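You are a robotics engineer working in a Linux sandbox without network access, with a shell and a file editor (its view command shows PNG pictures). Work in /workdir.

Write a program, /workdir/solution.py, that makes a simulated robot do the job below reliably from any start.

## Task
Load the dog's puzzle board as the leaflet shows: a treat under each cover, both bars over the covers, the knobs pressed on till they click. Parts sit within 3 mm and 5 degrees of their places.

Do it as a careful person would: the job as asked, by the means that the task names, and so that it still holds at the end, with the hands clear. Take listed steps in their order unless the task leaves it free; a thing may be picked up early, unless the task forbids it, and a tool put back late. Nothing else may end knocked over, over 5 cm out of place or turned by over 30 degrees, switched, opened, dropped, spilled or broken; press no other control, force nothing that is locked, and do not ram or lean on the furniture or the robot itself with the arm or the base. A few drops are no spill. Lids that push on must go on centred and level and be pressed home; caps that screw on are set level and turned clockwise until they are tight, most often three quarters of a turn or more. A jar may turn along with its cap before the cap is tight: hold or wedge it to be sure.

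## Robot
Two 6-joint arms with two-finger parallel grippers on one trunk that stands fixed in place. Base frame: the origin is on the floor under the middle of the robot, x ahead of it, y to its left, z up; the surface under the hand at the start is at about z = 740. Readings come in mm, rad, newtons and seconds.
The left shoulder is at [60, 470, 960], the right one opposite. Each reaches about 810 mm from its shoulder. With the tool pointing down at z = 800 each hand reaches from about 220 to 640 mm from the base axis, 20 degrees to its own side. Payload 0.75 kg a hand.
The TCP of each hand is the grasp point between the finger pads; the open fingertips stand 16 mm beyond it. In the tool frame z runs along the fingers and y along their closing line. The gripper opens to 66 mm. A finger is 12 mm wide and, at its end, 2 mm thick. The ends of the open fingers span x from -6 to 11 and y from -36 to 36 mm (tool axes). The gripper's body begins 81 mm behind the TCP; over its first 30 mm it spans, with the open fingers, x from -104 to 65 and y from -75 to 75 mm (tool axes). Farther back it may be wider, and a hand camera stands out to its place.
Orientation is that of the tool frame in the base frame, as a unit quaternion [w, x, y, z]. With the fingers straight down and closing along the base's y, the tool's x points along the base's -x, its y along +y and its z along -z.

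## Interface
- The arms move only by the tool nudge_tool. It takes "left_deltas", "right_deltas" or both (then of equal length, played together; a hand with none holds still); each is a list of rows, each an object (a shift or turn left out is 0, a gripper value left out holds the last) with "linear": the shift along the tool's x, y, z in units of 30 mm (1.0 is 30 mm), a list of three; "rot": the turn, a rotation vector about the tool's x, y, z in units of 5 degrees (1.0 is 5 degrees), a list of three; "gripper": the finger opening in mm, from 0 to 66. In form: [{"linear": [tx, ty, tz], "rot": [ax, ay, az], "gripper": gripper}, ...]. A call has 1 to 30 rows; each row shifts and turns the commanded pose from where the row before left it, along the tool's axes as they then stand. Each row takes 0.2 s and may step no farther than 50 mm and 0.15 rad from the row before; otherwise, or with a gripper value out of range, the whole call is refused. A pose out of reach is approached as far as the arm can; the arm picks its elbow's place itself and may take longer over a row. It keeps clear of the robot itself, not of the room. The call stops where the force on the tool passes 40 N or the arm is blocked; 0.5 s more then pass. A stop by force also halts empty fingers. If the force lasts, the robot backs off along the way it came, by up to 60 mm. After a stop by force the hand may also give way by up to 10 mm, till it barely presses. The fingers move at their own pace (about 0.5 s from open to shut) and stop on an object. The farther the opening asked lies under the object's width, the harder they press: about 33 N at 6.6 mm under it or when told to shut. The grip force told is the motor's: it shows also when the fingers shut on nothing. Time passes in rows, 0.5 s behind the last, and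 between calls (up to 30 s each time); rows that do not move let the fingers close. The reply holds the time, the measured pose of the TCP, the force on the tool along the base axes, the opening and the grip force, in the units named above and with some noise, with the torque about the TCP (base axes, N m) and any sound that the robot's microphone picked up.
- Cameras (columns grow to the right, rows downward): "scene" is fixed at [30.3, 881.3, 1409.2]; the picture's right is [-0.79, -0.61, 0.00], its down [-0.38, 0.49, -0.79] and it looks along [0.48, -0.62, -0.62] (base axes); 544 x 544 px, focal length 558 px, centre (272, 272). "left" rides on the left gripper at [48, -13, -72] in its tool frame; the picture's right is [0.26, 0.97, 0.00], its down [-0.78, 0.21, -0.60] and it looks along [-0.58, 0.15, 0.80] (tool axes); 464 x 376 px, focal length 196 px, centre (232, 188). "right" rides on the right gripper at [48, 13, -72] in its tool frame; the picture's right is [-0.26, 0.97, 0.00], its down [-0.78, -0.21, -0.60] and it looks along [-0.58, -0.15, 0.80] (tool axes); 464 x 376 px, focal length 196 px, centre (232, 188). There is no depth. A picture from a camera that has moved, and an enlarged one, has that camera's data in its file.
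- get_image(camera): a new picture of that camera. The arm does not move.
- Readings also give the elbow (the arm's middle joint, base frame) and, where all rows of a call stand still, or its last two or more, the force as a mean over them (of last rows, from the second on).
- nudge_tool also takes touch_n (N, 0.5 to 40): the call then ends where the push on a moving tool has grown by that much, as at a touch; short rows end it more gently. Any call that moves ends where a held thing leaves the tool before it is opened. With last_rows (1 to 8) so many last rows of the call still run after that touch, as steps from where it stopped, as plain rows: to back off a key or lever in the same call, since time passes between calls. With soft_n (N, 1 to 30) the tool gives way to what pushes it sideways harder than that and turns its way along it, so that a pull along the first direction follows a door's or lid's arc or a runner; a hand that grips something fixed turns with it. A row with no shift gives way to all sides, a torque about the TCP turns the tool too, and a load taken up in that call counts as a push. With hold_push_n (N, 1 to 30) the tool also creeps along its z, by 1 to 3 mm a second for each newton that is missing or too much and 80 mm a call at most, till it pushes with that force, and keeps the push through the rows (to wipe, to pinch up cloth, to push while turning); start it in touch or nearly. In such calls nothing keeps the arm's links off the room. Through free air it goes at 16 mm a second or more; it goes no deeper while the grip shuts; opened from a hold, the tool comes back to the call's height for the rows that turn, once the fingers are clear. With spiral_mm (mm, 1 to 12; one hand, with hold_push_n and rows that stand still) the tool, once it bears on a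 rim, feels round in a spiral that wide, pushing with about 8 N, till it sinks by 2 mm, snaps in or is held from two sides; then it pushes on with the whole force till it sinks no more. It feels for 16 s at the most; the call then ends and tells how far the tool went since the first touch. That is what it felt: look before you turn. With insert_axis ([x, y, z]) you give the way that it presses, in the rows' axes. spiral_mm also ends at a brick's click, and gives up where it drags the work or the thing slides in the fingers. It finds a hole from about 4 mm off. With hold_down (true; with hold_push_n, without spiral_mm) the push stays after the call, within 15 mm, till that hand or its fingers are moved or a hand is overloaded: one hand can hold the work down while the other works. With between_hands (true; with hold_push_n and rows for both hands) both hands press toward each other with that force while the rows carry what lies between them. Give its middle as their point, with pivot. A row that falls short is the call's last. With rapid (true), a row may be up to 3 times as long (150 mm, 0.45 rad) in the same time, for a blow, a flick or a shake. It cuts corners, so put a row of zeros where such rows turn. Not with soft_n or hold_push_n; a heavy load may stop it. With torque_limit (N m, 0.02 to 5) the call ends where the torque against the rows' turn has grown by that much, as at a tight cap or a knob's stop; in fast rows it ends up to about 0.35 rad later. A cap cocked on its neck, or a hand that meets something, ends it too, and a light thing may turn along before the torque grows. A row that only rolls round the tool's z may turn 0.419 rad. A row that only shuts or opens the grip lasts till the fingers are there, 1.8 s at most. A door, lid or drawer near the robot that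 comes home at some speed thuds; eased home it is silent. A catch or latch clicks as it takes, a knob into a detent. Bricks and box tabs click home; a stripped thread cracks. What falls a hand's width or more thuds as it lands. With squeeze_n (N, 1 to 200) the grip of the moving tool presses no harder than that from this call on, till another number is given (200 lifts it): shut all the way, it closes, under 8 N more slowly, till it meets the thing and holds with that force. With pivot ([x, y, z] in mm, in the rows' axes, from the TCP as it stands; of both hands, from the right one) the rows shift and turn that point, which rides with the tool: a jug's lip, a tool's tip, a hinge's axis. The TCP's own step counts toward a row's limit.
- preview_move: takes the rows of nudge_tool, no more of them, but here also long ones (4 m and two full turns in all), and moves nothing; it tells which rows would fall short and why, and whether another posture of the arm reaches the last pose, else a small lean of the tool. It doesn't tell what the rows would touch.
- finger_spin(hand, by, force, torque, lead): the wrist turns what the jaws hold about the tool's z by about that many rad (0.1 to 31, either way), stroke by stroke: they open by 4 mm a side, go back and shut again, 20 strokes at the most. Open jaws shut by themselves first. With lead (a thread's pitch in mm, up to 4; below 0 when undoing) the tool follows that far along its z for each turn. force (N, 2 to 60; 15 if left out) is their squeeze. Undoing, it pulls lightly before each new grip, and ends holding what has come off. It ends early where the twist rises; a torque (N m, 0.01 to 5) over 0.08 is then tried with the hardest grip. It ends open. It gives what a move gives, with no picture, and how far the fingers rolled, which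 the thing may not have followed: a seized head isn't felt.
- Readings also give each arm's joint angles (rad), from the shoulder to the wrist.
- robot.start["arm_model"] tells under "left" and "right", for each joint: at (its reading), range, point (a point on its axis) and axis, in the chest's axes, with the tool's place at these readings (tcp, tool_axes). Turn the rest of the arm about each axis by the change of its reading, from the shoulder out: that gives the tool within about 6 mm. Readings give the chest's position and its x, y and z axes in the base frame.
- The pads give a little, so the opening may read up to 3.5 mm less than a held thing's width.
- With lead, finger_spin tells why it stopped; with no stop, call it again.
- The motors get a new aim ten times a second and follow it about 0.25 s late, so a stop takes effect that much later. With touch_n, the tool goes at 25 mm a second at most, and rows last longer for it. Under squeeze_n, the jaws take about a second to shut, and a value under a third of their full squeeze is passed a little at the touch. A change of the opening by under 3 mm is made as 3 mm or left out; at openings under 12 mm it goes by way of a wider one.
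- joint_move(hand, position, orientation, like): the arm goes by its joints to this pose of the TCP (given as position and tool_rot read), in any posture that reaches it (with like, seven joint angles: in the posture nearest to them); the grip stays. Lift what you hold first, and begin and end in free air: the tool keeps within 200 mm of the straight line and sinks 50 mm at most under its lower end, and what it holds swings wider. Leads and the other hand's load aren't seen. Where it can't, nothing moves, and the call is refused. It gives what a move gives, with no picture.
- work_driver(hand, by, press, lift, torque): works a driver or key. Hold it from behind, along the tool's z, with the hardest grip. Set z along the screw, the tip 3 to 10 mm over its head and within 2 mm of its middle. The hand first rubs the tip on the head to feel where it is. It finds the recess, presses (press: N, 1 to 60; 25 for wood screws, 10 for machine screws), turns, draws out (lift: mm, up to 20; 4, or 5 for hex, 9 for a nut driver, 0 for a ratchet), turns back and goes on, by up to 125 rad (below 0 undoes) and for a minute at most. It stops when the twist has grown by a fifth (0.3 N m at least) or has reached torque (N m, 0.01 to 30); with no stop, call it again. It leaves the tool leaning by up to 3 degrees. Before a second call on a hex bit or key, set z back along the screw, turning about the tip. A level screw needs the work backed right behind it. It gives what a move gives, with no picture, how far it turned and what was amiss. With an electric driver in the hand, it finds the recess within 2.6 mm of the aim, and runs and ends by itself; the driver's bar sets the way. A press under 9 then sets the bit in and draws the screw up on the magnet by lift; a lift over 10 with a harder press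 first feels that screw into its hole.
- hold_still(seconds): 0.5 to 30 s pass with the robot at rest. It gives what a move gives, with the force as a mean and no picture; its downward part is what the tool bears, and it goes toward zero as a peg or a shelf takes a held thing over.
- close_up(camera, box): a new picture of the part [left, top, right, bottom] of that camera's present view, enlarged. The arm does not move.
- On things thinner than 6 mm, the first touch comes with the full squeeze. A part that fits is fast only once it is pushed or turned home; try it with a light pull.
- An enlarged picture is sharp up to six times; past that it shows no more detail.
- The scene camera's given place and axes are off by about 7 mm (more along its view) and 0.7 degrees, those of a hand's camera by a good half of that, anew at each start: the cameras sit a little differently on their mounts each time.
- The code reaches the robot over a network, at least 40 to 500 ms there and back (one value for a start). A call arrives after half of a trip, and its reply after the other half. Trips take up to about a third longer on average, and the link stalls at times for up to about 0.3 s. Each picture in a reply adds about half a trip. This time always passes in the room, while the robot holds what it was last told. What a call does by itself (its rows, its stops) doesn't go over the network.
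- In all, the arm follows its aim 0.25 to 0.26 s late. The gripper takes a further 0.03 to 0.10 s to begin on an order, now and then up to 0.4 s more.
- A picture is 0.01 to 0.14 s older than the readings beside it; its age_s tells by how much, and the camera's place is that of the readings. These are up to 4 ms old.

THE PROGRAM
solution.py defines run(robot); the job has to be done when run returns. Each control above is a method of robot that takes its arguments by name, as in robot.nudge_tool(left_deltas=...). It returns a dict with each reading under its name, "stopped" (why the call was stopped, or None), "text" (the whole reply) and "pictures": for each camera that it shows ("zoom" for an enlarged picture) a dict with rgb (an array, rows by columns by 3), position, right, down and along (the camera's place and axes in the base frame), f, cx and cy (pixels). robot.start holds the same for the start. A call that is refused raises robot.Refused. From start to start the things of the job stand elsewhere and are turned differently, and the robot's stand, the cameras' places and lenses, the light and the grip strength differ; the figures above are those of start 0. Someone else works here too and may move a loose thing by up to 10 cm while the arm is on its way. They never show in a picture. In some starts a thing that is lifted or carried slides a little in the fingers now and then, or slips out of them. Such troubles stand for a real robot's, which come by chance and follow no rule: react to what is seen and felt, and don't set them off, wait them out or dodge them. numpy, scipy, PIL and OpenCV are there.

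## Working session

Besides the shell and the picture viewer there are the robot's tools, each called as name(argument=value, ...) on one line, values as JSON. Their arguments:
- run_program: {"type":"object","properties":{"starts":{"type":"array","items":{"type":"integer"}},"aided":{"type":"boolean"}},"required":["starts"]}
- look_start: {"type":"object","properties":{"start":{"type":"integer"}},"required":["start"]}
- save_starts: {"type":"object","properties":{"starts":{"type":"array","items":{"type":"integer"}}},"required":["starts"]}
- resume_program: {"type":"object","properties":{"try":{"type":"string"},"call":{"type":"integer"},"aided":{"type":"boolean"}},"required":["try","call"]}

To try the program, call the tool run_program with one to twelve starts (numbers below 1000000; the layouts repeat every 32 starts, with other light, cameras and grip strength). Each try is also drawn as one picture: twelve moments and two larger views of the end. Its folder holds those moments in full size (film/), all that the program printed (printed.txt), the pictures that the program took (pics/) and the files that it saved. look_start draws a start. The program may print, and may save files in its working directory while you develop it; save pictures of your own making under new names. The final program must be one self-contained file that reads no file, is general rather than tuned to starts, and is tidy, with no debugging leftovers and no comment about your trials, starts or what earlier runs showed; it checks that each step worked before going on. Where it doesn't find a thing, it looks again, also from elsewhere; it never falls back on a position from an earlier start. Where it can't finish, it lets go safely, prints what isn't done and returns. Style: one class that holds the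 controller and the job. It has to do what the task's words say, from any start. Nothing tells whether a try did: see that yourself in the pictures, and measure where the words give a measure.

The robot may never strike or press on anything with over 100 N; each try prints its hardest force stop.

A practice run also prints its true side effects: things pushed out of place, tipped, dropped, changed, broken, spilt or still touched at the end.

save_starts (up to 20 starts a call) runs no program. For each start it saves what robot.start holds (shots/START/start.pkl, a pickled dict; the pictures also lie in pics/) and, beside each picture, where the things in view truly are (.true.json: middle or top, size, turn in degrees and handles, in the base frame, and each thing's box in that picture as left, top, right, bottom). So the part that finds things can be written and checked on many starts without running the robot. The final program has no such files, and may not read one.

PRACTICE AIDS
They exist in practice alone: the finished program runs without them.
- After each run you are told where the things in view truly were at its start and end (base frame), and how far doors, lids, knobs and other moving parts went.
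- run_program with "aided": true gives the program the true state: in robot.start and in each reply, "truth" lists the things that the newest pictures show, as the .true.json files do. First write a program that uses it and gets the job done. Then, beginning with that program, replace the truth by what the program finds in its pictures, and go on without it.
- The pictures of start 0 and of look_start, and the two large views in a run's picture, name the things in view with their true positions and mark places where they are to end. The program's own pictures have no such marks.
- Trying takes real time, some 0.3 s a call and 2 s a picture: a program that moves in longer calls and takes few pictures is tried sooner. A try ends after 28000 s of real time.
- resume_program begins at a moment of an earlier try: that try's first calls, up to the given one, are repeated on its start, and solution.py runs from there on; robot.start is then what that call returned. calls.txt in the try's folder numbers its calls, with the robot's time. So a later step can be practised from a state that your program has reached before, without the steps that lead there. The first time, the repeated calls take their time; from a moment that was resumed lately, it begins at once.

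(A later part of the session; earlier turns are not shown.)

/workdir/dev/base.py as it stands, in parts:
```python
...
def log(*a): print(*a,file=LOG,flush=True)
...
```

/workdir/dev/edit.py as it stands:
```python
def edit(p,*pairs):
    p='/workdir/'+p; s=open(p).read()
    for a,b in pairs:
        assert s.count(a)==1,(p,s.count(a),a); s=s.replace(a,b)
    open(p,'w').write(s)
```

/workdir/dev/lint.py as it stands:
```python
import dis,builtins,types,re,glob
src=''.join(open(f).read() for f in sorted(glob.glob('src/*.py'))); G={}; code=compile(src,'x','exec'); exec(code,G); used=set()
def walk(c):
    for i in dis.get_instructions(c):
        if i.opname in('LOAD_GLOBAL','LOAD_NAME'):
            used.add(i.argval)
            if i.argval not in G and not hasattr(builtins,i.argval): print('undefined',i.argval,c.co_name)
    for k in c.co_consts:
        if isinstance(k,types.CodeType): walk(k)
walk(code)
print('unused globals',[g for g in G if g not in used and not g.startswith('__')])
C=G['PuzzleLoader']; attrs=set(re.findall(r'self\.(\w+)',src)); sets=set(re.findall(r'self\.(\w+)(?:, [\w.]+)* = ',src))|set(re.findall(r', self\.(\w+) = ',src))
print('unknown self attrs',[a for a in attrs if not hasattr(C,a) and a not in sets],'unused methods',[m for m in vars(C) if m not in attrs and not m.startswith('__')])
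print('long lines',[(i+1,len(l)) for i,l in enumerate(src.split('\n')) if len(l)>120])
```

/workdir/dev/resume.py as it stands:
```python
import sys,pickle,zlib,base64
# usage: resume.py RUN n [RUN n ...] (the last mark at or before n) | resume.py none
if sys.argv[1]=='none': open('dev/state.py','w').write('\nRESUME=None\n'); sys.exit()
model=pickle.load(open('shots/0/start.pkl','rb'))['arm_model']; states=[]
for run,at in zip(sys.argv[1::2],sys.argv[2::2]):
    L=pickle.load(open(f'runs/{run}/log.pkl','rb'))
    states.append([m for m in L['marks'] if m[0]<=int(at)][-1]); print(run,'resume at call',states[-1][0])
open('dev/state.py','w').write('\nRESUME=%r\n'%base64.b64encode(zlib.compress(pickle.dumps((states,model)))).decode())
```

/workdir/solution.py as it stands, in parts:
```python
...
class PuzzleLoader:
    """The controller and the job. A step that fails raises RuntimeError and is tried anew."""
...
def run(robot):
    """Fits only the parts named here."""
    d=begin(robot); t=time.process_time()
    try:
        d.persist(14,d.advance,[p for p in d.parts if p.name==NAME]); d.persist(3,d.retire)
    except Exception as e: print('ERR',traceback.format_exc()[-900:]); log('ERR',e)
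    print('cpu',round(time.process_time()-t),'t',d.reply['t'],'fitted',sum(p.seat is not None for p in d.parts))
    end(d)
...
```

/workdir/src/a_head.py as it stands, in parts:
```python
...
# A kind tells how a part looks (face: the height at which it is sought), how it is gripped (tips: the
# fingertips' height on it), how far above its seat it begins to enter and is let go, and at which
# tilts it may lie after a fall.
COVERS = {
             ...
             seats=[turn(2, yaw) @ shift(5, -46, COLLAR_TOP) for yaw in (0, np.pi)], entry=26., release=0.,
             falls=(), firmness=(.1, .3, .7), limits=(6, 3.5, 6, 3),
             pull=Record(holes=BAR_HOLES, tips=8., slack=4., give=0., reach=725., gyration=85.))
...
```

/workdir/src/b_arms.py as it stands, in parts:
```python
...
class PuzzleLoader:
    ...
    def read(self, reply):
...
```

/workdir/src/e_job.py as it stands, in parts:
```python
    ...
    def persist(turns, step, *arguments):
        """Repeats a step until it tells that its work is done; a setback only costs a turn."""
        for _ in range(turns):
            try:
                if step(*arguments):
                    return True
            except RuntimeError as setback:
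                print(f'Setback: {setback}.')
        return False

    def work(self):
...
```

```bash
cd /workdir && awk '/^\[53[0-9]\] APPROACH|^\[52[0-9]\] APPROACH/{f=1} f' runs/038_start43/log.txt | head -105 | cut -c1-165
```

```text
[529] APPROACH bar right at [ 544.5 -272.2  742.7] 179 tilt 0 lean 15 gap 54 t 947.3
      [531] glide right to [ 544.1 -272.4  830.7] miss [-0.8  0.9  0.7] q [ 0.4  0.6  1.5 -0.1  0.8  0.6]
      [532] grip 54 -> 54.1 0.0 moved [ 0.4 -1.7 -2.0]
   [533] refit bar True score 0.97 share 0.95 n1 moved [ 1.0 -0.0  1.3  0.2 -0.7 -0.0] z 2.3
      [534] glide right to [ 543.4 -272.3  787.0] miss [-1.1 -0.4  1.5] q [ 0.4  0.7  1.5 -0.1  0.7  0.6]
   [535] refit bar True score 0.97 share 0.98 n1 moved [-0.6 -0.4 -1.1 -0.2  0.1 -0.1] z 1.2
      [536] trim [-0.4 -0.4 -2.7  0.5  0.2 -0.2] -> [-0.2  0.2 -0.4  0.4  0.1 -0.2] F [ 1.0 -0.0  1.0]
      [537] trim [-0.2  0.2 -9.2  0.4  0.1 -0.2] -> [ 0.4  0.1 -0.4  0.3 -0.0  0.3] F [0.0 0.0 2.0]
      [538] trim [ 0.4  0.1 -9.6  0.3 -0.0  0.3] -> [ 0.2  0.0 -0.6  0.3  0.0  0.2] F [ 1.0 -1.0  2.0]
   arrived [ 0.1  0.1 -0.6  0.4 -0.0  0.1]
      [539] grip 0 -> 31.3 32.9 moved [-0.0  0.2 -0.2]
      [540] glide right to [ 543.8 -271.7  815.4] miss [-1.2 -2.0 -0.2] q [ 0.4  0.6  1.5 -0.1  0.8  0.6]
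   [541] gauge  bar 0.97 [ 0.0  0.4  1.2 -1.0 -1.3 -0.2] 0.94 [-0.3  0.3  1.9 -0.5 -1.6 -0.4]
[541] FIT bar right [  5.0 -46.0  44.0] lean 14
      [542] glide right to [353.7  49.3 874.8] miss [ 0.2 -0.7  1.4] q [ 1.1  0.9  0.7 -0.2  1.4  1.3]
   [543] gauge  bar 0.86 [-0.0 -0.1  0.4 -0.7 -0.5  0.1] 0.91 [-1.1 -0.3  1.5 -0.4 -0.5  0.1]
   [543] refit board True score 0.88 share 0.39 n1 moved [ 0.8 -0.5 -0.6 -0.0  0.1  0.1] z -0.6
      [544] glide right to [352.7  50.0 850.2] miss [ 1.3 -0.3  2.9] q [ 1.1  1.0  0.7 -0.2  1.4  1.3]
   [545] gauge  bar 0.86 [-0.0 -0.0  0.2 -0.6  0.1  0.2] 0.88 [-1.3 -0.2  1.1 -0.3  0.2  0.2]
   [545] refit board True score 0.93 share 0.35 n1 moved [-0.6  0.2 -0.5  0.0  0.0  0.0] z -1.1
      [546] trim [ 2.1 -1.0 -8.5 -0.5 -0.2  0.2] -> [ 0.6  1.6  2.1  0.4 -0.0  0.1] F [-3.0 -9.0 -0.0]
      [547] trim [ 0.6  1.6  0.0  0.4 -0.0  0.1] -> [ 0.0 -0.1  0.4  0.1  0.1  0.0] F [ 0.0 -2.0 -0.0]
      [548] trim [ 0.0 -0.1  2.6  0.1  0.1  0.0] -> [-0.2  1.6  1.2  0.5  0.1  0.1] F [ 2.0  5.0 -2.0]
      [549] trim [-0.2  1.6  0.0  0.5  0.1  0.1] -> [-0.1 -1.9 -0.9 -0.4  0.1 -0.2] F [ 4.0  9.0 -1.0]
      [550] trim [-0.1 -1.9  0.0 -0.4  0.1 -0.2] -> [ 0.2  1.5  0.3  0.2  0.2 -0.2] F [ 4.0  9.0 -1.0]
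      [551] trim [ 0.2  1.5  0.0  0.2  0.2 -0.2] -> [-0.2 -1.2 -3.0 -0.5  0.3  0.2] F [ 2.0  4.0 -1.0]
      [552] trim [-0.2 -1.2  0.0 -0.5  0.3  0.2] -> [ 0.2 -0.4 -0.4 -0.2  0.2 -0.3] F [ 3.0  6.0 -1.0]
      [553] trim [ 0.2 -0.4 -2.8 -0.2  0.2 -0.3] -> [-0.7  0.8  2.4  0.2  0.2  0.2] F [-4.0 -9.0 -0.0]
      [554] trim [-0.7  0.8 -9.2  0.2  0.2  0.2] -> [ 0.4 -0.8 -1.7 -0.1 -0.1 -0.3] F [-2.0 -4.0  0.0]
      [555] trim [  0.0   0.0 -10.0  -0.0  -0.0  -0.0] -> [-0.1 -0.6 -2.0  0.0 -0.1  0.1] F [ 1.0 -1.0  2.0]
      [556] trim [ 0.0  0.0 -6.0 -0.0 -0.0  0.0] -> [ 0.7  1.0  3.2  0.5 -0.3  0.2] F [-1.0 -4.0  1.0]
      [557] trim [ 0.0  0.0 -2.8  0.0 -0.0 -0.0] -> [-0.2 -0.1 -0.9 -0.0 -0.0 -0.0] F [-2.0 -6.0  2.0]
   letgo bar [ 0.7 -0.5  0.9  0.4 -0.4  0.1]
      [559] grip 46 -> 46.4 0.1 moved [0.1 0.1 0.2]
      [560] glide right to [352.8  50.9 864.9] miss [ 0.3 -0.3 -2.4] q [ 1.1  1.0  0.6 -0.2  1.5  1.2]
      [561] glide right to [321.0  31.1 963.6] miss [ 0.1  0.5 -1.2] q [1.1 0.6 0.9 0.0 1.4 1.1]
      [562] grip 66 -> 66.0 0.1 moved [-0.4 -0.2  0.3]
   [563] refit board True score 0.86 share 0.88 n2 moved [-0.1 -0.2  0.1  0.1  0.0 -0.1] z 0.1
      [564] glide right to [347.3  20.4 956.2] miss [-0.5 -0.4 -0.7] q [ 1.1  0.8  0.7  0.0  1.6 -0.9]
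   [565] refit board True score 0.93 share 0.74 n1 moved [-0.5 -0.1 -0.9  0.0 -0.0  0.1] z -0.9
   [565] refit bar True score 0.85 share 1.82 n2 moved [ 2.4 -1.1  0.8 -6.3  0.9 -0.2] z 43.9
   RESULT bar [ 2.4 -1.1  0.8 -6.3  0.9 -0.2] 0.85
[565] SETBACK the bar does not sit right
[565] APPROACH bar left at [352.3  51.3 785.7] -180 tilt 6 lean 5 gap 54 t 1000.6
      [567] glide right to [ 341.0 -541.7 1060.0] miss [ 0.5 -0.4 -0.1] q [-0.2 -0.2  1.8  0.0  1.5  0.1]
      [568] glide left to [353.5  49.0 872.7] miss [ 3.4 -1.0  1.7] q [-1.0  0.7  1.2  0.2  1.4 -1.0]
      [569] grip 54 -> 54.1 0.0 moved [ 0.6 -0.9  0.3]
   [570] refit bar True score 0.88 share 0.74 n2 moved [ 0.7  0.7 -1.0  3.1 -0.8  0.2] z 42.9
      [571] glide left to [353.1  49.5 826.7] miss [ 3.1 -0.6  1.2] q [-1.0  0.7  1.3  0.1  1.2 -1.0]
   [572] refit bar True score 0.86 share 0.72 n2 moved [-0.1  1.2 -0.2  5.8  0.2 -0.0] z 42.6
      [573] trim [ 2.9 -0.4  0.0 -5.7 -0.4  0.3] -> [-0.1 -0.5 -0.1 -0.3  0.2 -0.1] F [ 2.0 -6.0 -1.0]
      [574] trim [ -0.1  -0.5 -10.0  -0.3   0.2  -0.1] -> [-0.3 -0.3 -1.7 -0.2  0.2 -0.0] F [ 2.0 -2.0  2.0]
      [575] trim [-0.3 -0.3 -5.8 -0.2  0.2 -0.0] -> [ 1.7 -1.2  3.3 -0.6 -0.6  0.0] F [-2.0  3.0  1.0]
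      [576] trim [ 1.7 -1.2 -2.6 -0.6 -0.6  0.0] -> [-1.3 -0.5 -1.4 -0.4  0.1 -0.3] F [-1.0  1.0  1.0]
      [577] trim [-1.3 -0.5 -1.4 -0.4  0.1 -0.3] -> [ 0.2 -0.2  0.5 -0.3 -0.3 -0.3] F [-2.0  2.0  1.0]
   arrived [ 0.1  0.2  0.5 -0.4  0.3 -0.3]
      [578] grip 0 -> 31.5 32.9 moved [ 0.2 -0.1 -0.1]
      [579] glide left to [353.2  50.5 854.9] miss [ 1.7 -0.4 -0.8] q [-1.0  0.6  1.4  0.1  1.1 -0.9]
   [580] gauge  bar 0.81 [-0.0 -0.2  0.5  0.5 -0.6 -0.5] 0.86 [-2.8  0.3  2.7  0.1 -1.0 -0.3]
[580] FIT bar left [  5.0 -46.0  44.0] lean 4
      [581] glide left to [356.4  50.4 871.8] miss [ 1.0 -1.2  1.4] q [-1.0  0.6  1.3  0.1  1.2 -0.9]
   [582] gauge  bar 0.79 [-0.0  0.2 -0.1  0.3  0.1  0.1] 0.82 [-1.5  0.5  0.8  0.2  0.1  0.2]
   [582] refit board True score 0.87 share 0.12 n2 moved [ 1.8 -1.1 -0.1 -0.0  0.0  0.0] z -0.1
      [583] glide left to [354.4  51.1 847.6] miss [2.7 0.2 0.6] q [-1.0  0.6  1.3  0.1  1.2 -1.0]
   [584] gauge  bar 0.81 [-0.0 -0.1  0.6  0.4 -0.5  0.1] 0.82 [-2.7  0.2  1.8  0.0 -0.4  0.1]
   [584] refit board True score 0.86 share 0.22 n2 moved [-2.4  1.5 -1.2  0.0 -0.0  0.3] z -1.3
      [585] trim [ 4.4 -1.0 -5.6  0.2  0.5  0.6] -> [ 0.7 -0.6  1.3 -0.1 -0.1  0.2] F [-3.0  6.0 -1.0]
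      [586] trim [ 0.7 -0.6 -4.2 -0.1 -0.1  0.2] -> [-0.1 -0.1 -0.4 -0.0 -0.1  0.0] F [-3.0  4.0  0.0]
      [587] trim [ -0.1  -0.1 -10.1  -0.0  -0.1   0.0] -> [-2.0  2.1 -3.6  0.4  0.1 -0.0] F [-3.0  3.0  4.0]
      [588] trim [ 0.0  0.0 -8.0  0.0  0.0  0.0] -> [-0.3  0.4 -7.3 -0.0 -0.0 -0.1] F [-7.0  8.0 11.0]
   [589] TEXT stopped in row 12 (left hand): it sank and bears again, or is held from two sides | the left tool went since the first touch: [-2.6, 2.1, -12.0]
   [590] PUSH 8 moved [-1.9  0.7 -8.9] clicked None
      [591] glide left to [357.2  48.1 866.3] miss [-0.3  2.1 -2.0] q [-1.0  0.7  1.2  0.1  1.3 -1.0]
[591] SETBACK the bar did not go in
[591] FIT bar left [  5.0 -46.0  44.0] lean 4
      [592] glide left to [356.7  49.7 871.9] miss [-1.1  0.7 -1.8] q [-1.0  0.6  1.2  0.1  1.3 -0.9]
   [593] gauge  bar 0.77 [-0.0  0.3  0.1  0.3  4.5  0.3] 0.81 [-2.2  0.4  0.9  0.1  4.9  0.4]
   [593] refit board True score 0.86 share 0.16 n2 moved [ 2.4 -1.3 -0.6 -0.1 -0.1 -0.9] z -0.6
      [594] glide left to [354.2  50.6 847.8] miss [-1.5  2.3 -4.3] q [-1.0  0.6  1.3  0.2  1.2 -1.0]
   [595] gauge  bar 0.78 [-0.0 -0.1  0.2  0.5  0.4 -0.1] 0.67 [-1.1  0.5 -4.7 -0.3  2.8  0.2]
   [595] refit board True score 0.90 share 0.22 n1 moved [-2.1  1.2 -1.4 -0.1 -0.0  0.9] z -2.0
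      [596] trim [-0.4  1.5 -8.1  0.9 -0.3  0.4] -> [ 0.5 -0.7  1.3  0.0 -0.4  0.4] F [ 1.0 -1.0  1.0]
      [597] trim [ 0.5 -0.7 -6.8  0.0 -0.4  0.4] -> [ 0.9 -1.1  0.3 -0.2 -0.6 -0.1] F [-1.0  1.0  1.0]
      [598] trim [ 0.9 -1.1  0.0 -0.2 -0.6 -0.1] -> [ 0.6 -0.6  1.0 -0.1 -0.6 -0.1] F [-0.0  1.0  0.0]
      [599] trim [ 0.6 -0.6  0.0 -0.1 -0.6 -0.1] -> [-0.3  0.7  0.5  0.3 -0.2  0.1] F [ 1.0 -1.0  1.0]
      [600] trim [-0.3  0.7  0.0  0.3 -0.2  0.1] -> [-0.0  0.3  0.5  0.3 -0.3 -0.0] F [ 1.0 -1.0 -1.0]
      [601] trim [-0.0  0.3 -9.2  0.3 -0.3 -0.0] -> [-0.2  0.7 -3.1  0.2 -0.3  0.0] F [ 1.0 -2.0  0.0]
      [602] trim [  0.0   0.0 -10.8  -0.0  -0.0   0.0] -> [ 0.9 -1.1 -0.4 -0.7 -0.2  0.0] F [-2.0  1.0  5.0]
      [603] trim [ 0.0  0.0 -5.6  0.0  0.0  0.0] -> [-0.1  0.4 -5.5  0.1  0.0  0.1] F [-4.0  5.0 12.0]
   [604] TEXT stopped in row 12 (left hand): it sank and bears again, or is held from two sides | the left tool went since the first touch: [-0.5, 0.7, -12.3]
   [605] PUSH 8 moved [ -0.7   0.4 -11.9] clicked None
   letgo bar [ 1.0 -0.4 -0.8 -0.4  0.5  0.2]
      [607] grip 46 -> 46.4 0.1 moved [ 0.8 -1.3  1.7]
      [608] glide left to [355.0  47.8 862.0] miss [-1.2  2.7 -3.2] q [-1.0  0.6  1.3  0.2  1.2 -1.0]
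      [609] glide left to [349.2  32.8 944.9] miss [-0.8  0.6 -0.5] q [-1.0  0.7  0.9  0.0  1.7 -0.9]
      [610] grip 66 -> 66.0 0.0 moved [ 0.1 -0.1  0.0]
   [611] refit board True score 0.84 share 0.68 n2 moved [ 0.1  0.1 -0.8 -0.0  0.0 -0.2] z -0.8
      [612] glide left to [359.4  52.9 945.9] miss [-1.2  1.0 -3.9] q [-0.9  0.7  1.0  0.0  1.7  0.9]
   [613] refit board True score 0.90 share 1.02 n1 moved [ 0.4  0.1 -1.6 -0.0  0.1 -0.0] z -1.6
   [613] refit bar True score 0.82 share 1.69 n2 moved [ 0.5  0.9 -1.5  2.3  0.8  0.1] z 40.9
   RESULT bar [ 0.5  0.9 -1.5  2.3  0.8  0.1] 0.82
[613] APPROACH knob left at [445.7 169.2 741.2] 21 tilt 0 lean 0 gap 52 t 1080.2
      [614] glide left to [447.7 167.5 839.7] miss [-0.9  0.4  0.8] q [-0.7  0.6  1.4  0.0  1.2  0.1]
      [615] grip 52 -> 52.0 0.0 moved [-0.2  0.2 -1.5]
   [616] refit knob True score 1.00 share 1.37 n1 moved [1.5 2.1 1.6 0.2 0.2 5.9] z 1.1
```

```bash
cd /workdir && cat > tmp/k3.py <<'E'
import glob,re,numpy as np
num=lambda s:[float(x) for x in re.findall(r'-?\d+\.?\d*',s)]
for name in ['bar','cover','treat']:
    R=[]
    for f in sorted(glob.glob('runs/03[0-9]_start*/log.txt'))+sorted(glob.glob('runs/02[7-9]_start*/log.txt')):
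        L=open(f).read().split('\n')
        for i,l in enumerate(L):
            if 'RESULT' in l and name in l:
                v=num(l); sb='SETBACK' in L[i+1] or 'CENTRE' in L[i+1]
                R.append(v+[sb])
                if sb and name!='treat': print(f.split('/')[1],l.strip())
    R=np.array(R); ok=R[R[:,7]==0]
    F=np.c_[np.hypot(ok[:,0],ok[:,1]),ok[:,2],abs(ok[:,3]),abs(ok[:,4]),abs(ok[:,5]),ok[:,6]]
    print(name,len(R),len(ok)); print(np.percentile(F,[0,5,50,95,100],axis=0).round(2))
E
python3 tmp/k3.py
```

```text
038_start43 RESULT bar [ 2.4 -1.1  0.8 -6.3  0.9 -0.2] 0.85
bar 56 55
[[ 0.14 -1.5   0.    0.1   0.    0.77]
 [ 0.35 -1.5   0.1   0.1   0.    0.8 ]
 [ 1.52 -0.9   0.8   0.5   0.2   0.87]
 [ 2.58  0.36  2.91  1.1   0.7   0.91]
 [ 3.18  2.7   4.1   2.4   1.1   0.93]]
031_start39 RESULT triangle cover [  0.2  -5.0   6.1 -10.2  -3.0  -3.6] 0.92
031_start39 RESULT triangle cover [ 3.4  2.9  7.3  4.8 -7.3 -1.8] 0.93
032_start20 RESULT triangle cover [ 0.0 -5.8  7.0 -7.8  0.9  8.0] 0.87
cover 169 166
[[ 0.1  -0.7   0.    0.    0.    0.88]
 [ 0.14 -0.6   0.1   0.12  0.    0.94]
 [ 0.45  0.4   1.1   1.2   0.3   1.  ]
 [ 1.14  1.3   3.5   2.98  1.98  1.  ]
 [ 1.53  1.7   5.3   4.5   3.3   1.  ]]
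treat 250 180
[[ 0.2  -0.8   0.    0.    0.    0.73]
 [ 0.3  -0.3   0.    0.    0.1   0.83]
 [ 1.03  0.2   0.    0.    1.15  0.9 ]
 [ 1.88  0.5   0.81  1.41  2.9   0.97]
 [ 2.06  1.6   6.5   3.    7.8   1.  ]]
```

```bash
cd /workdir && grep -H "RESULT bar" runs/03[0-9]_*/log.txt runs/02[7-9]_*/log.txt | awk '{gsub(/[\[\]]/," "); if ($6>0.4 || $8>1.1 || $8<-1.1) print}'; grep -H "RESULT treat" runs/03[0-9]_*/log.txt runs/02[7-9]_*/log.txt | awk '{gsub(/[\[\]]/," "); if ($6>0.8 || $7>2.5 || $7<-2.5 || $9>3.3|| $9<-3.3) print}' | wc -l; grep -l "off in its well" runs/0[23]*/printed.txt
```

```text
runs/032_start19/log.txt:   RESULT bar   0.7 -1.0  0.5 -4.0  0.7  0.4  0.89
runs/038_start43/log.txt:   RESULT bar   2.4 -1.1  0.8 -6.3  0.9 -0.2  0.85
runs/028_start0/log.txt:   RESULT bar   0.4  0.1  2.7  0.1 -2.4 -0.2  0.87
runs/028_start2/log.txt:   RESULT bar   1.8 -1.2  0.5 -0.2  1.6  0.5  0.82
39
runs/028_start2/printed.txt
```

```bash
cd /workdir && grep -n -B28 -A6 "RESULT bar \[ 0.4  0.1  2.7" runs/028_start0/log.txt | cut -c1-170; ls runs/028_start0; cat runs/028_start0/printed.txt
```

```text
730-      [630] trim [ 1.6  0.6  2.5 -0.0 -0.9 -0.2] -> [ 0.8  0.9  1.3 -0.0 -0.7  0.2] F [ 1.0  2.0 -3.0]
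731-      [631] trim [ 0.8  0.9  0.0 -0.0 -0.7  0.2] -> [-0.3  0.1 -1.2 -0.3 -0.4  0.2] F [-0.0  0.0 -2.0]
732-      [632] trim [ -0.3   0.1 -10.0  -0.3  -0.4   0.2] -> [-1.3 -3.2 -5.5 -0.9 -0.1 -0.2] F [ 1.0 -1.0 11.0]
733-   [633] TEXT  | the right tool went since the first touch: [-4.0, -3.1, -5.1]
734-   [634] PUSH 8 moved [-3.9 -3.3 -5.3] clicked None
735-      [635] glide right to [356.5  -4.4 871.7] miss [ 0.4  0.6 -0.3] q [ 1.0  0.7  1.1 -0.1  1.2 -2.2]
736-[635] SETBACK the bar did not go in
737-[635] FIT bar right [  5.0 -46.0  44.0] lean 7
738-      [636] glide right to [358.9  -4.0 871.6] miss [-0.2  1.5  3.1] q [ 1.0  0.7  1.1 -0.1  1.2 -2.2]
739-   [637] gauge  bar 0.74 [ 0.0 -0.2  0.0  0.2  1.0 -0.1] 0.75 [-1.5 -0.4  0.4  0.2  1.1 -0.1]
740-   [637] refit board True score 0.93 share 0.57 n1 moved [ 0.0  0.1  0.1  0.0  0.1 -0.1] z 0.1
741-      [638] glide right to [359.0  -4.1 846.8] miss [0.7 0.6 1.7] q [ 1.0  0.8  1.1 -0.1  1.2 -2.2]
742-   [639] gauge  bar 0.76 [-0.0 -0.0  0.1  0.0  0.1 -0.0] 0.73 [-1.4 -0.2  0.7  0.1  0.1 -0.0]
743-   [639] refit board True score 0.96 share 0.50 n1 moved [ 0.2 -0.1 -0.2  0.0  0.1  0.1] z -0.1
744-      [640] trim [ 1.4  0.9 -9.0  0.2  0.1  0.5] -> [-1.5  1.0  0.5  0.3  0.2 -0.2] F [0.0 1.0 1.0]
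745-      [641] trim [-1.5  1.0  0.0  0.3  0.2 -0.2] -> [ 0.2  0.0  1.5  0.0 -0.4 -0.1] F [0.0 1.0 1.0]
746-      [642] trim [ 0.2  0.0 -9.3  0.0 -0.4 -0.1] -> [ 0.4 -1.6 -5.6 -0.2 -0.1  0.2] F [-3.0 -2.0  7.0]
747-   [643] TEXT stopped in row 12 (right hand): it sank and bears again, or is held from two sides | the right tool went since the first touch: [-1.8, -1.2, -21.8]
748-   [644] PUSH 8 moved [ -1.9  -1.4 -21.7] clicked None
749-   letgo bar [-2.8  0.4  2.5  0.1  1.4  0.2]
750-      [646] grip 46 -> 46.2 0.1 moved [ 0.4 -0.2  0.1]
751-      [647] glide right to [357.5  -4.2 863.3] miss [-0.6  0.4 -3.6] q [ 1.0  0.7  1.1 -0.1  1.3 -2.2]
752-      [648] glide right to [360.1 -17.7 951.3] miss [ 0.1  0.6 -5.0] q [ 1.0  0.7  0.8 -0.0  1.6 -0.9]
753-      [649] grip 66 -> 65.9 0.1 moved [0.4 0.2 0.7]
754-   [650] refit board True score 0.91 share 1.23 n1 moved [-0.3 -0.4  0.1  0.1  0.1  0.0] z 0.1
755-      [651] glide right to [349.4   3.3 951.3] miss [ 0.8 -0.4  1.7] q [ 1.0  0.8  0.7 -0.0  1.7  1.0]
756-   [652] refit board True score 0.91 share 0.85 n1 moved [-0.5  0.1  0.3  0.0  0.0  0.0] z 0.3
757-   [652] refit bar True score 0.87 share 1.97 n2 moved [ 0.4  0.1  2.7  0.1 -2.4 -0.2] z 47.0
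758:   RESULT bar [ 0.4  0.1  2.7  0.1 -2.4 -0.2] 0.87
759-[652] APPROACH bar right at [569.1 -77.8 742.0] 10 tilt 0 lean 20 gap 54 t 1268.7
760-      [653] glide right to [567.7 -78.1 830.2] miss [0.3 0.7 1.8] q [ 0.7  1.0  0.7 -0.2  1.1  0.6]
761-      [654] grip 54 -> 54.0 0.1 moved [-0.0 -0.4 -2.4]
762-   [655] refit bar True score 0.97 share 0.95 n1 moved [-0.5 -0.6 -0.4 -0.1  0.2  0.0] z 1.0
763-      [656] glide right to [567.4 -78.7 784.9] miss [1.0 1.2 2.9] q [ 0.7  1.1  0.8 -0.2  1.0  0.6]
764-   [657] refit bar True score 0.98 share 1.00 n1 moved [ 0.3  0.1 -0.8  0.2  0.1  0.0] z 0.2
calls.txt
film
film.png
log.pkl
log.txt
pics
printed.txt
solution.py
Setback: the left arm was stopped: stopped in row 15 (left hand): the force on the tool passed its limit at 40 N (the readings are from after the stop); the commanded pose is now the measured one.
Setback: the left arm was stopped: stopped in row 29 (left hand): the force on the tool passed its limit at 40 N (the readings are from after the stop); the commanded pose is now the measured one.
Setback: dropped.
Setback: dropped.
Setback: dropped.
Setback: the bar did not go in.
Setback: the bar did not go in.
Setback: dropped.
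The puzzle board is loaded.
cpu 137 t 1623.5 fitted 16
```

```bash
cd /workdir && python3 - <<'E'
exec(open('dev/edit.py').read())
edit('src/a_head.py',("limits=(6, 3.5, 6, 3)","limits=(6, 1.8, 9, 3)"),
("""# fingertips' height on it), how far above its seat it begins to enter and is let go, and at which
# tilts it may lie after a fall.""","""# fingertips' height on it), how far above its seat it begins to enter and is let go, at which tilts it
# may lie after a fall, and how far it may seem off its seat (limits: sideways, up, tipped, turned)."""))
edit('src/e_job.py',("except RuntimeError as setback:","except (RuntimeError, ValueError) as setback:"))
E
cat > final.sh <<'E'
#!/bin/bash
{ cat src/*.py; printf '\n\ndef run(robot):\n    PuzzleLoader(robot).work()\n'; } > solution.py && python3 -c "import solution" && wc -l solution.py
E
chmod +x final.sh; python3 dev/resume.py none; python3 dev/lint.py; ./final.sh; tail -32 solution.py; grep -n "#" solution.py; awk 'length>120' solution.py | wc -l; grep -nE "open\(|pickle|truth|import " solution.py; cp -r src old/src_043
```

```text
unused globals ['PuzzleLoader']
unknown self attrs [] unused methods ['work']
long lines []
1557 solution.py
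                self.let_go(arm)
            elif arm.held:
                arm.held.seat = None
                self.set_down(arm)
        for arm in self.arms:
            self.park(arm)
        return True

    @staticmethod
    def persist(turns, step, *arguments):
        """Repeats a step until it tells that its work is done; a setback only costs a turn."""
        for _ in range(turns):
            try:
                if step(*arguments):
                    return True
            except (RuntimeError, ValueError) as setback:
                print(f'Setback: {setback}.')
        return False

    def work(self):
        if self.persist(3, self.survey):
            self.persist(14, self.draw_board)
            for stage in (self.parts[:6], self.parts[6:12], self.parts[12:14], self.parts[14:]):
                if not self.persist(6 * len(stage) + 25, self.advance, stage):
                    break
        self.persist(5, self.retire)
        left = [part.name for part in self.parts if not part.done]
        print(f'Not fitted: {", ".join(left)}.' if left else 'The puzzle board is loaded.')


def run(robot):
    PuzzleLoader(robot).work()
24:# Poses
89:# The arm, from its shoulder: waist, shoulder, elbow, forearm roll, wrist pitch, wrist roll
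127:# Shapes. An outline is a list of sides, each given by its outward normal and its distance.
184:# The gripper: a finger's sections as (z, least x, greatest x, thickness), then boxes behind them
219:# The puzzle
246:# A kind tells how a part looks (face: the height at which it is sought), how it is gripped (tips: the
247:# fingertips' height on it), how far above its seat it begins to enter and is let go, at which tilts it
248:# may lie after a fall, and how far it may seem off its seat (limits: sideways, up, tipped, turned).
314:# Pictures
452:# A map of the table top
508:# Joint friction: how far the command must lead a joint that moves, to either side of its rest
511:FARTHEST_VIEW = 580.  # keeps the hand short of the leaflet
512:STEEPEST = 30  # degrees of lean with which a part is still fitted
542:    # Moving the arms
731:    # Seeing
828:        least = .92 if kind is TREAT or kind is KNOB else 0  # the leaflet's print can look like these
1051:            if thing.kind is not TREAT:  # under the treats is their tray
1055:    # Planning
1186:            leaning = 105 * abs(rays.real / rays)  # the fingers can only lean along a bar
1233:    # Handling
1276:        sinking = thing.kind.pull.give * (1 + pull.outward)  # under load, the soft arm sinks as it pushes away
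1360:        if tilt(arm.hold) < 110 * DEGREE:  # pinched, it is put down on its far edge and drops onto its underside
1405:            self.settle(arm, over(height()), point, 1.5)  # the arm has given way and cocked the knob on its post
1492:    # The job
0
11:from types import SimpleNamespace as Record
13:import cv2
14:import numpy as np
15:from numpy.linalg import inv, norm
16:from scipy.optimize import least_squares
17:from scipy.spatial import ConvexHull
18:from scipy.spatial.transform import Rotation
```

run_program(starts=[22,23,24,25,26])

```text
start 22: the program ran to its end; ended at 1226 s after 630 calls; force stops 0; side effects: none; picture: runs/043_start22/film.png
truly, at the start (base frame, mm): puzzle board middle [479.0, -14.0, 775.0], turned 87.0 degrees; dog treat middle [411.0, -437.0, 752.0], turned -58.0 degrees; dog treat middle [431.0, -481.0, 752.0], turned -77.0 degrees; dog treat middle [455.0, -417.0, 752.0], turned -61.0 degrees; dog treat middle [475.0, -461.0, 752.0], turned -50.0 degrees; dog treat middle [499.0, -397.0, 752.0], turned -70.0 degrees; dog treat middle [518.0, -441.0, 752.0], turned -55.0 degrees; round cover middle [554.0, 284.0, 759.0], turned 154.0 degrees; square cover middle [513.0, 379.0, 759.0], turned -28.0 degrees; triangle cover middle [639.0, 251.0, 759.0], turned 104.0 degrees; hexagon cover middle [417.0, 258.0, 759.0], turned -163.0 degrees; oval cover middle [303.0, 354.0, 759.0], turned 39.0 degrees; pentagon cover middle [635.0, 413.0, 759.0], turned 63.0 degrees; lock bar middle [561.0, -210.0, 747.0], turned 0.0 degrees; lock bar middle [554.0, -293.0, 747.0], turned -174.0 degrees; lock knob middle [622.0, 160.0, 753.0], turned 43.0 degrees
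truly, at the end (base frame, mm): puzzle board middle [337.0, 1.0, 775.0], turned 96.0 degrees; round cover middle [394.0, -99.0, 789.0], turned 177.0 degrees; square cover middle [386.0, -24.0, 789.0], turned -84.0 degrees; triangle cover middle [373.0, 51.0, 789.0], turned 96.0 degrees; hexagon cover middle [282.0, 103.0, 789.0], turned 155.0 degrees; oval cover middle [289.0, 27.0, 789.0], turned -83.0 degrees; pentagon cover middle [295.0, -46.0, 789.0], turned 23.0 degrees; lock bar middle [384.0, 10.0, 790.0], turned 96.0 degrees; lock bar middle [293.0, -9.0, 790.0], turned -85.0 degrees; lock knob middle [303.0, -119.0, 811.0], turned 5.0 degrees; lock knob middle [372.0, 121.0, 811.0], turned 75.0 degrees; treat tray middle [465.0, -439.0, 746.0], turned -65.0 degrees
The puzzle board is loaded.

start 23: the program ran to its end; ended at 1464 s after 826 calls; force stops 0; side effects: none; picture: runs/043_start23/film.png
truly, at the start (base frame, mm): puzzle board middle [460.0, 99.0, 775.0], turned 172.0 degrees; dog treat middle [389.0, -290.0, 752.0], turned -117.0 degrees; dog treat middle [361.0, -330.0, 752.0], turned -136.0 degrees; dog treat middle [428.0, -317.0, 752.0], turned -120.0 degrees; dog treat middle [401.0, -357.0, 752.0], turned -109.0 degrees; dog treat middle [468.0, -344.0, 752.0], turned -129.0 degrees; dog treat middle [441.0, -384.0, 752.0], turned -114.0 degrees; round cover middle [558.0, 494.0, 759.0], turned -25.0 degrees; square cover middle [767.0, 357.0, 759.0], turned 11.0 degrees; triangle cover middle [304.0, 341.0, 759.0], turned 68.0 degrees; hexagon cover middle [559.0, 271.0, 759.0], turned 119.0 degrees; oval cover middle [651.0, 359.0, 759.0], turned 130.0 degrees; pentagon cover middle [689.0, 455.0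, 759.0], turned 149.0 degrees; lock bar middle [396.0, -145.0, 747.0], turned -22.0 degrees; lock bar middle [653.0, -302.0, 747.0], turned 57.0 degrees; lock knob middle [656.0, 201.0, 753.0], turned 168.0 degrees
truly, at the end (base frame, mm): puzzle board middle [425.0, 90.0, 775.0], turned 174.0 degrees; round cover middle [535.0, 125.0, 789.0], turned -81.0 degrees; square cover middle [459.0, 132.0, 789.0], turned 174.0 degrees; triangle cover middle [380.0, 143.0, 789.0], turned 54.0 degrees; hexagon cover middle [316.0, 55.0, 789.0], turned 56.0 degrees; oval cover middle [390.0, 47.0, 789.0], turned -8.0 degrees; pentagon cover middle [464.0, 40.0, 789.0], turned 102.0 degrees; lock bar middle [425.0, 44.0, 790.0], turned -6.0 degrees; lock bar middle [424.0, 136.0, 790.0], turned 174.0 degrees; lock knob middle [536.0, 33.0, 811.0], turned 157.0 degrees; lock knob middle [315.0, 148.0, 811.0], turned 82.0 degrees; treat tray middle [415.0, -337.0, 746.0], turned -124.0 degrees
Setback: the board is not where it was.
The puzzle board is loaded.

start 24: the program ran to its end; ended at 1379 s after 671 calls; force stops 0; side effects: none; picture: runs/043_start24/film.png
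truly, at the start (base frame, mm): puzzle board middle [533.0, -42.0, 775.0], turned -88.0 degrees; dog treat middle [504.0, -398.0, 752.0], turned -98.0 degrees; dog treat middle [492.0, -445.0, 752.0], turned -117.0 degrees; dog treat middle [551.0, -410.0, 752.0], turned -101.0 degrees; dog treat middle [539.0, -457.0, 752.0], turned -90.0 degrees; dog treat middle [597.0, -422.0, 752.0], turned -110.0 degrees; dog treat middle [585.0, -469.0, 752.0], turned -95.0 degrees; round cover middle [586.0, 186.0, 759.0], turned 24.0 degrees; square cover middle [337.0, 224.0, 759.0], turned -89.0 degrees; triangle cover middle [420.0, 169.0, 759.0], turned 94.0 degrees; hexagon cover middle [511.0, 276.0, 759.0], turned 7.0 degrees; oval cover middle [530.0, 371.0, 759.0], turned 45.0 degrees; pentagon cover middle [426.0, 446.0, 759.0], turned -104.0 degrees; lock bar middle [556.0, -235.0, 747.0], turned 1.0 degrees; lock bar middle [625.0, -303.0, 747.0], turned -172.0 degrees; lock knob middle [658.0, 177.0, 753.0], turned 34.0 degrees
truly, at the end (base frame, mm): puzzle board middle [286.0, -28.0, 775.0], turned -89.0 degrees; round cover middle [239.0, 77.0, 789.0], turned 18.0 degrees; square cover middle [239.0, 2.0, 789.0], turned -89.0 degrees; triangle cover middle [237.0, -69.0, 789.0], turned 31.0 degrees; hexagon cover middle [333.0, -133.0, 789.0], turned 31.0 degrees; oval cover middle [332.0, -58.0, 789.0], turned 89.0 degrees; pentagon cover middle [331.0, 16.0, 789.0], turned -161.0 degrees; lock bar middle [331.0, -24.0, 790.0], turned 91.0 degrees; lock bar middle [239.0, -34.0, 790.0], turned -90.0 degrees; lock knob middle [241.0, -145.0, 811.0], turned -29.0 degrees; lock knob middle [330.0, 88.0, 811.0], turned 88.0 degrees; treat tray middle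 [545.0, -434.0, 746.0], turned -105.0 degrees
Setback: the round cover does not sit right.
The puzzle board is loaded.

start 25: the program ran to its end; ended at 1473 s after 840 calls; force stops 0; side effects: none; picture: runs/043_start25/film.png
truly, at the start (base frame, mm): puzzle board middle [509.0, 149.0, 775.0], turned -150.0 degrees; dog treat middle [466.0, -251.0, 752.0], turned -95.0 degrees; dog treat middle [456.0, -297.0, 752.0], turned -114.0 degrees; dog treat middle [513.0, -261.0, 752.0], turned -98.0 degrees; dog treat middle [503.0, -308.0, 752.0], turned -87.0 degrees; dog treat middle [560.0, -271.0, 752.0], turned -107.0 degrees; dog treat middle [550.0, -318.0, 752.0], turned -92.0 degrees; round cover middle [588.0, 470.0, 759.0], turned 59.0 degrees; square cover middle [729.0, 488.0, 759.0], turned 28.0 degrees; triangle cover middle [380.0, 434.0, 759.0], turned -135.0 degrees; hexagon cover middle [576.0, 361.0, 759.0], turned 41.0 degrees; oval cover middle [705.0, 606.0, 759.0], turned 144.0 degrees; pentagon cover middle [485.0, 477.0, 759.0], turned -51.0 degrees; lock bar middle [531.0, -62.0, 747.0], turned -6.0 degrees; lock bar middle [435.0, -173.0, 747.0], turned -179.0 degrees; lock knob middle [463.0, 358.0, 753.0], turned 24.0 degrees
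truly, at the end (base frame, mm): puzzle board middle [274.0, 18.0, 775.0], turned -88.0 degrees; round cover middle [225.0, 122.0, 789.0], turned 29.0 degrees; square cover middle [227.0, 46.0, 789.0], turned -88.0 degrees; triangle cover middle [227.0, -35.0, 789.0], turned 152.0 degrees; hexagon cover middle [325.0, -86.0, 789.0], turned -28.0 degrees; oval cover middle [321.0, -10.0, 789.0], turned 89.0 degrees; pentagon cover middle [321.0, 65.0, 789.0], turned -88.0 degrees; lock bar middle [321.0, 26.0, 790.0], turned 92.0 degrees; lock bar middle [229.0, 12.0, 790.0], turned -89.0 degrees; lock knob middle [316.0, 136.0, 811.0], turned -6.0 degrees; lock knob middle [232.0, -99.0, 811.0], turned -77.0 degrees; treat tray middle [508.0, -284.0, 746.0], turned -102.0 degrees
Setback: the round cover is not where it was.
Setback: the oval cover does not sit right.
The puzzle board is loaded.

start 26: the program ran to its end; ended at 1307 s after 709 calls; force stops 0; side effects: none; picture: runs/043_start26/film.png
truly, at the start (base frame, mm): puzzle board middle [507.0, 20.0, 775.0], turned -179.0 degrees; dog treat middle [380.0, -307.0, 752.0], turned -71.0 degrees; dog treat middle [389.0, -354.0, 752.0], turned -90.0 degrees; dog treat middle [427.0, -297.0, 752.0], turned -74.0 degrees; dog treat middle [436.0, -344.0, 752.0], turned -63.0 degrees; dog treat middle [474.0, -287.0, 752.0], turned -83.0 degrees; dog treat middle [483.0, -334.0, 752.0], turned -68.0 degrees; round cover middle [784.0, 426.0, 759.0], turned -152.0 degrees; square cover middle [485.0, 583.0, 759.0], turned 163.0 degrees; triangle cover middle [574.0, 279.0, 759.0], turned -79.0 degrees; hexagon cover middle [433.0, 237.0, 759.0], turned 18.0 degrees; oval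 cover middle [685.0, 417.0, 759.0], turned -104.0 degrees; pentagon cover middle [391.0, 344.0, 759.0], turned 33.0 degrees; lock bar middle [567.0, -138.0, 747.0], turned -3.0 degrees; lock bar middle [587.0, -200.0, 747.0], turned 177.0 degrees; lock knob middle [430.0, 423.0, 753.0], turned -28.0 degrees
truly, at the end (base frame, mm): puzzle board middle [350.0, 1.0, 775.0], turned 180.0 degrees; round cover middle [456.0, 47.0, 789.0], turned -105.0 degrees; square cover middle [380.0, 47.0, 789.0], turned 90.0 degrees; triangle cover middle [309.0, 49.0, 789.0], turned -61.0 degrees; hexagon cover middle [243.0, -44.0, 789.0], turned -60.0 degrees; oval cover middle [320.0, -45.0, 789.0], turned -179.0 degrees; pentagon cover middle [398.0, -46.0, 789.0], turned -108.0 degrees; lock bar middle [355.0, -46.0, 790.0], turned 0.0 degrees; lock bar middle [345.0, 48.0, 790.0], turned -180.0 degrees; lock knob middle [466.0, -45.0, 811.0], turned -145.0 degrees; lock knob middle [234.0, 47.0, 811.0], turned 16.0 degrees; treat tray middle [431.0, -321.0, 746.0], turned -78.0 degrees
The puzzle board is loaded.
```

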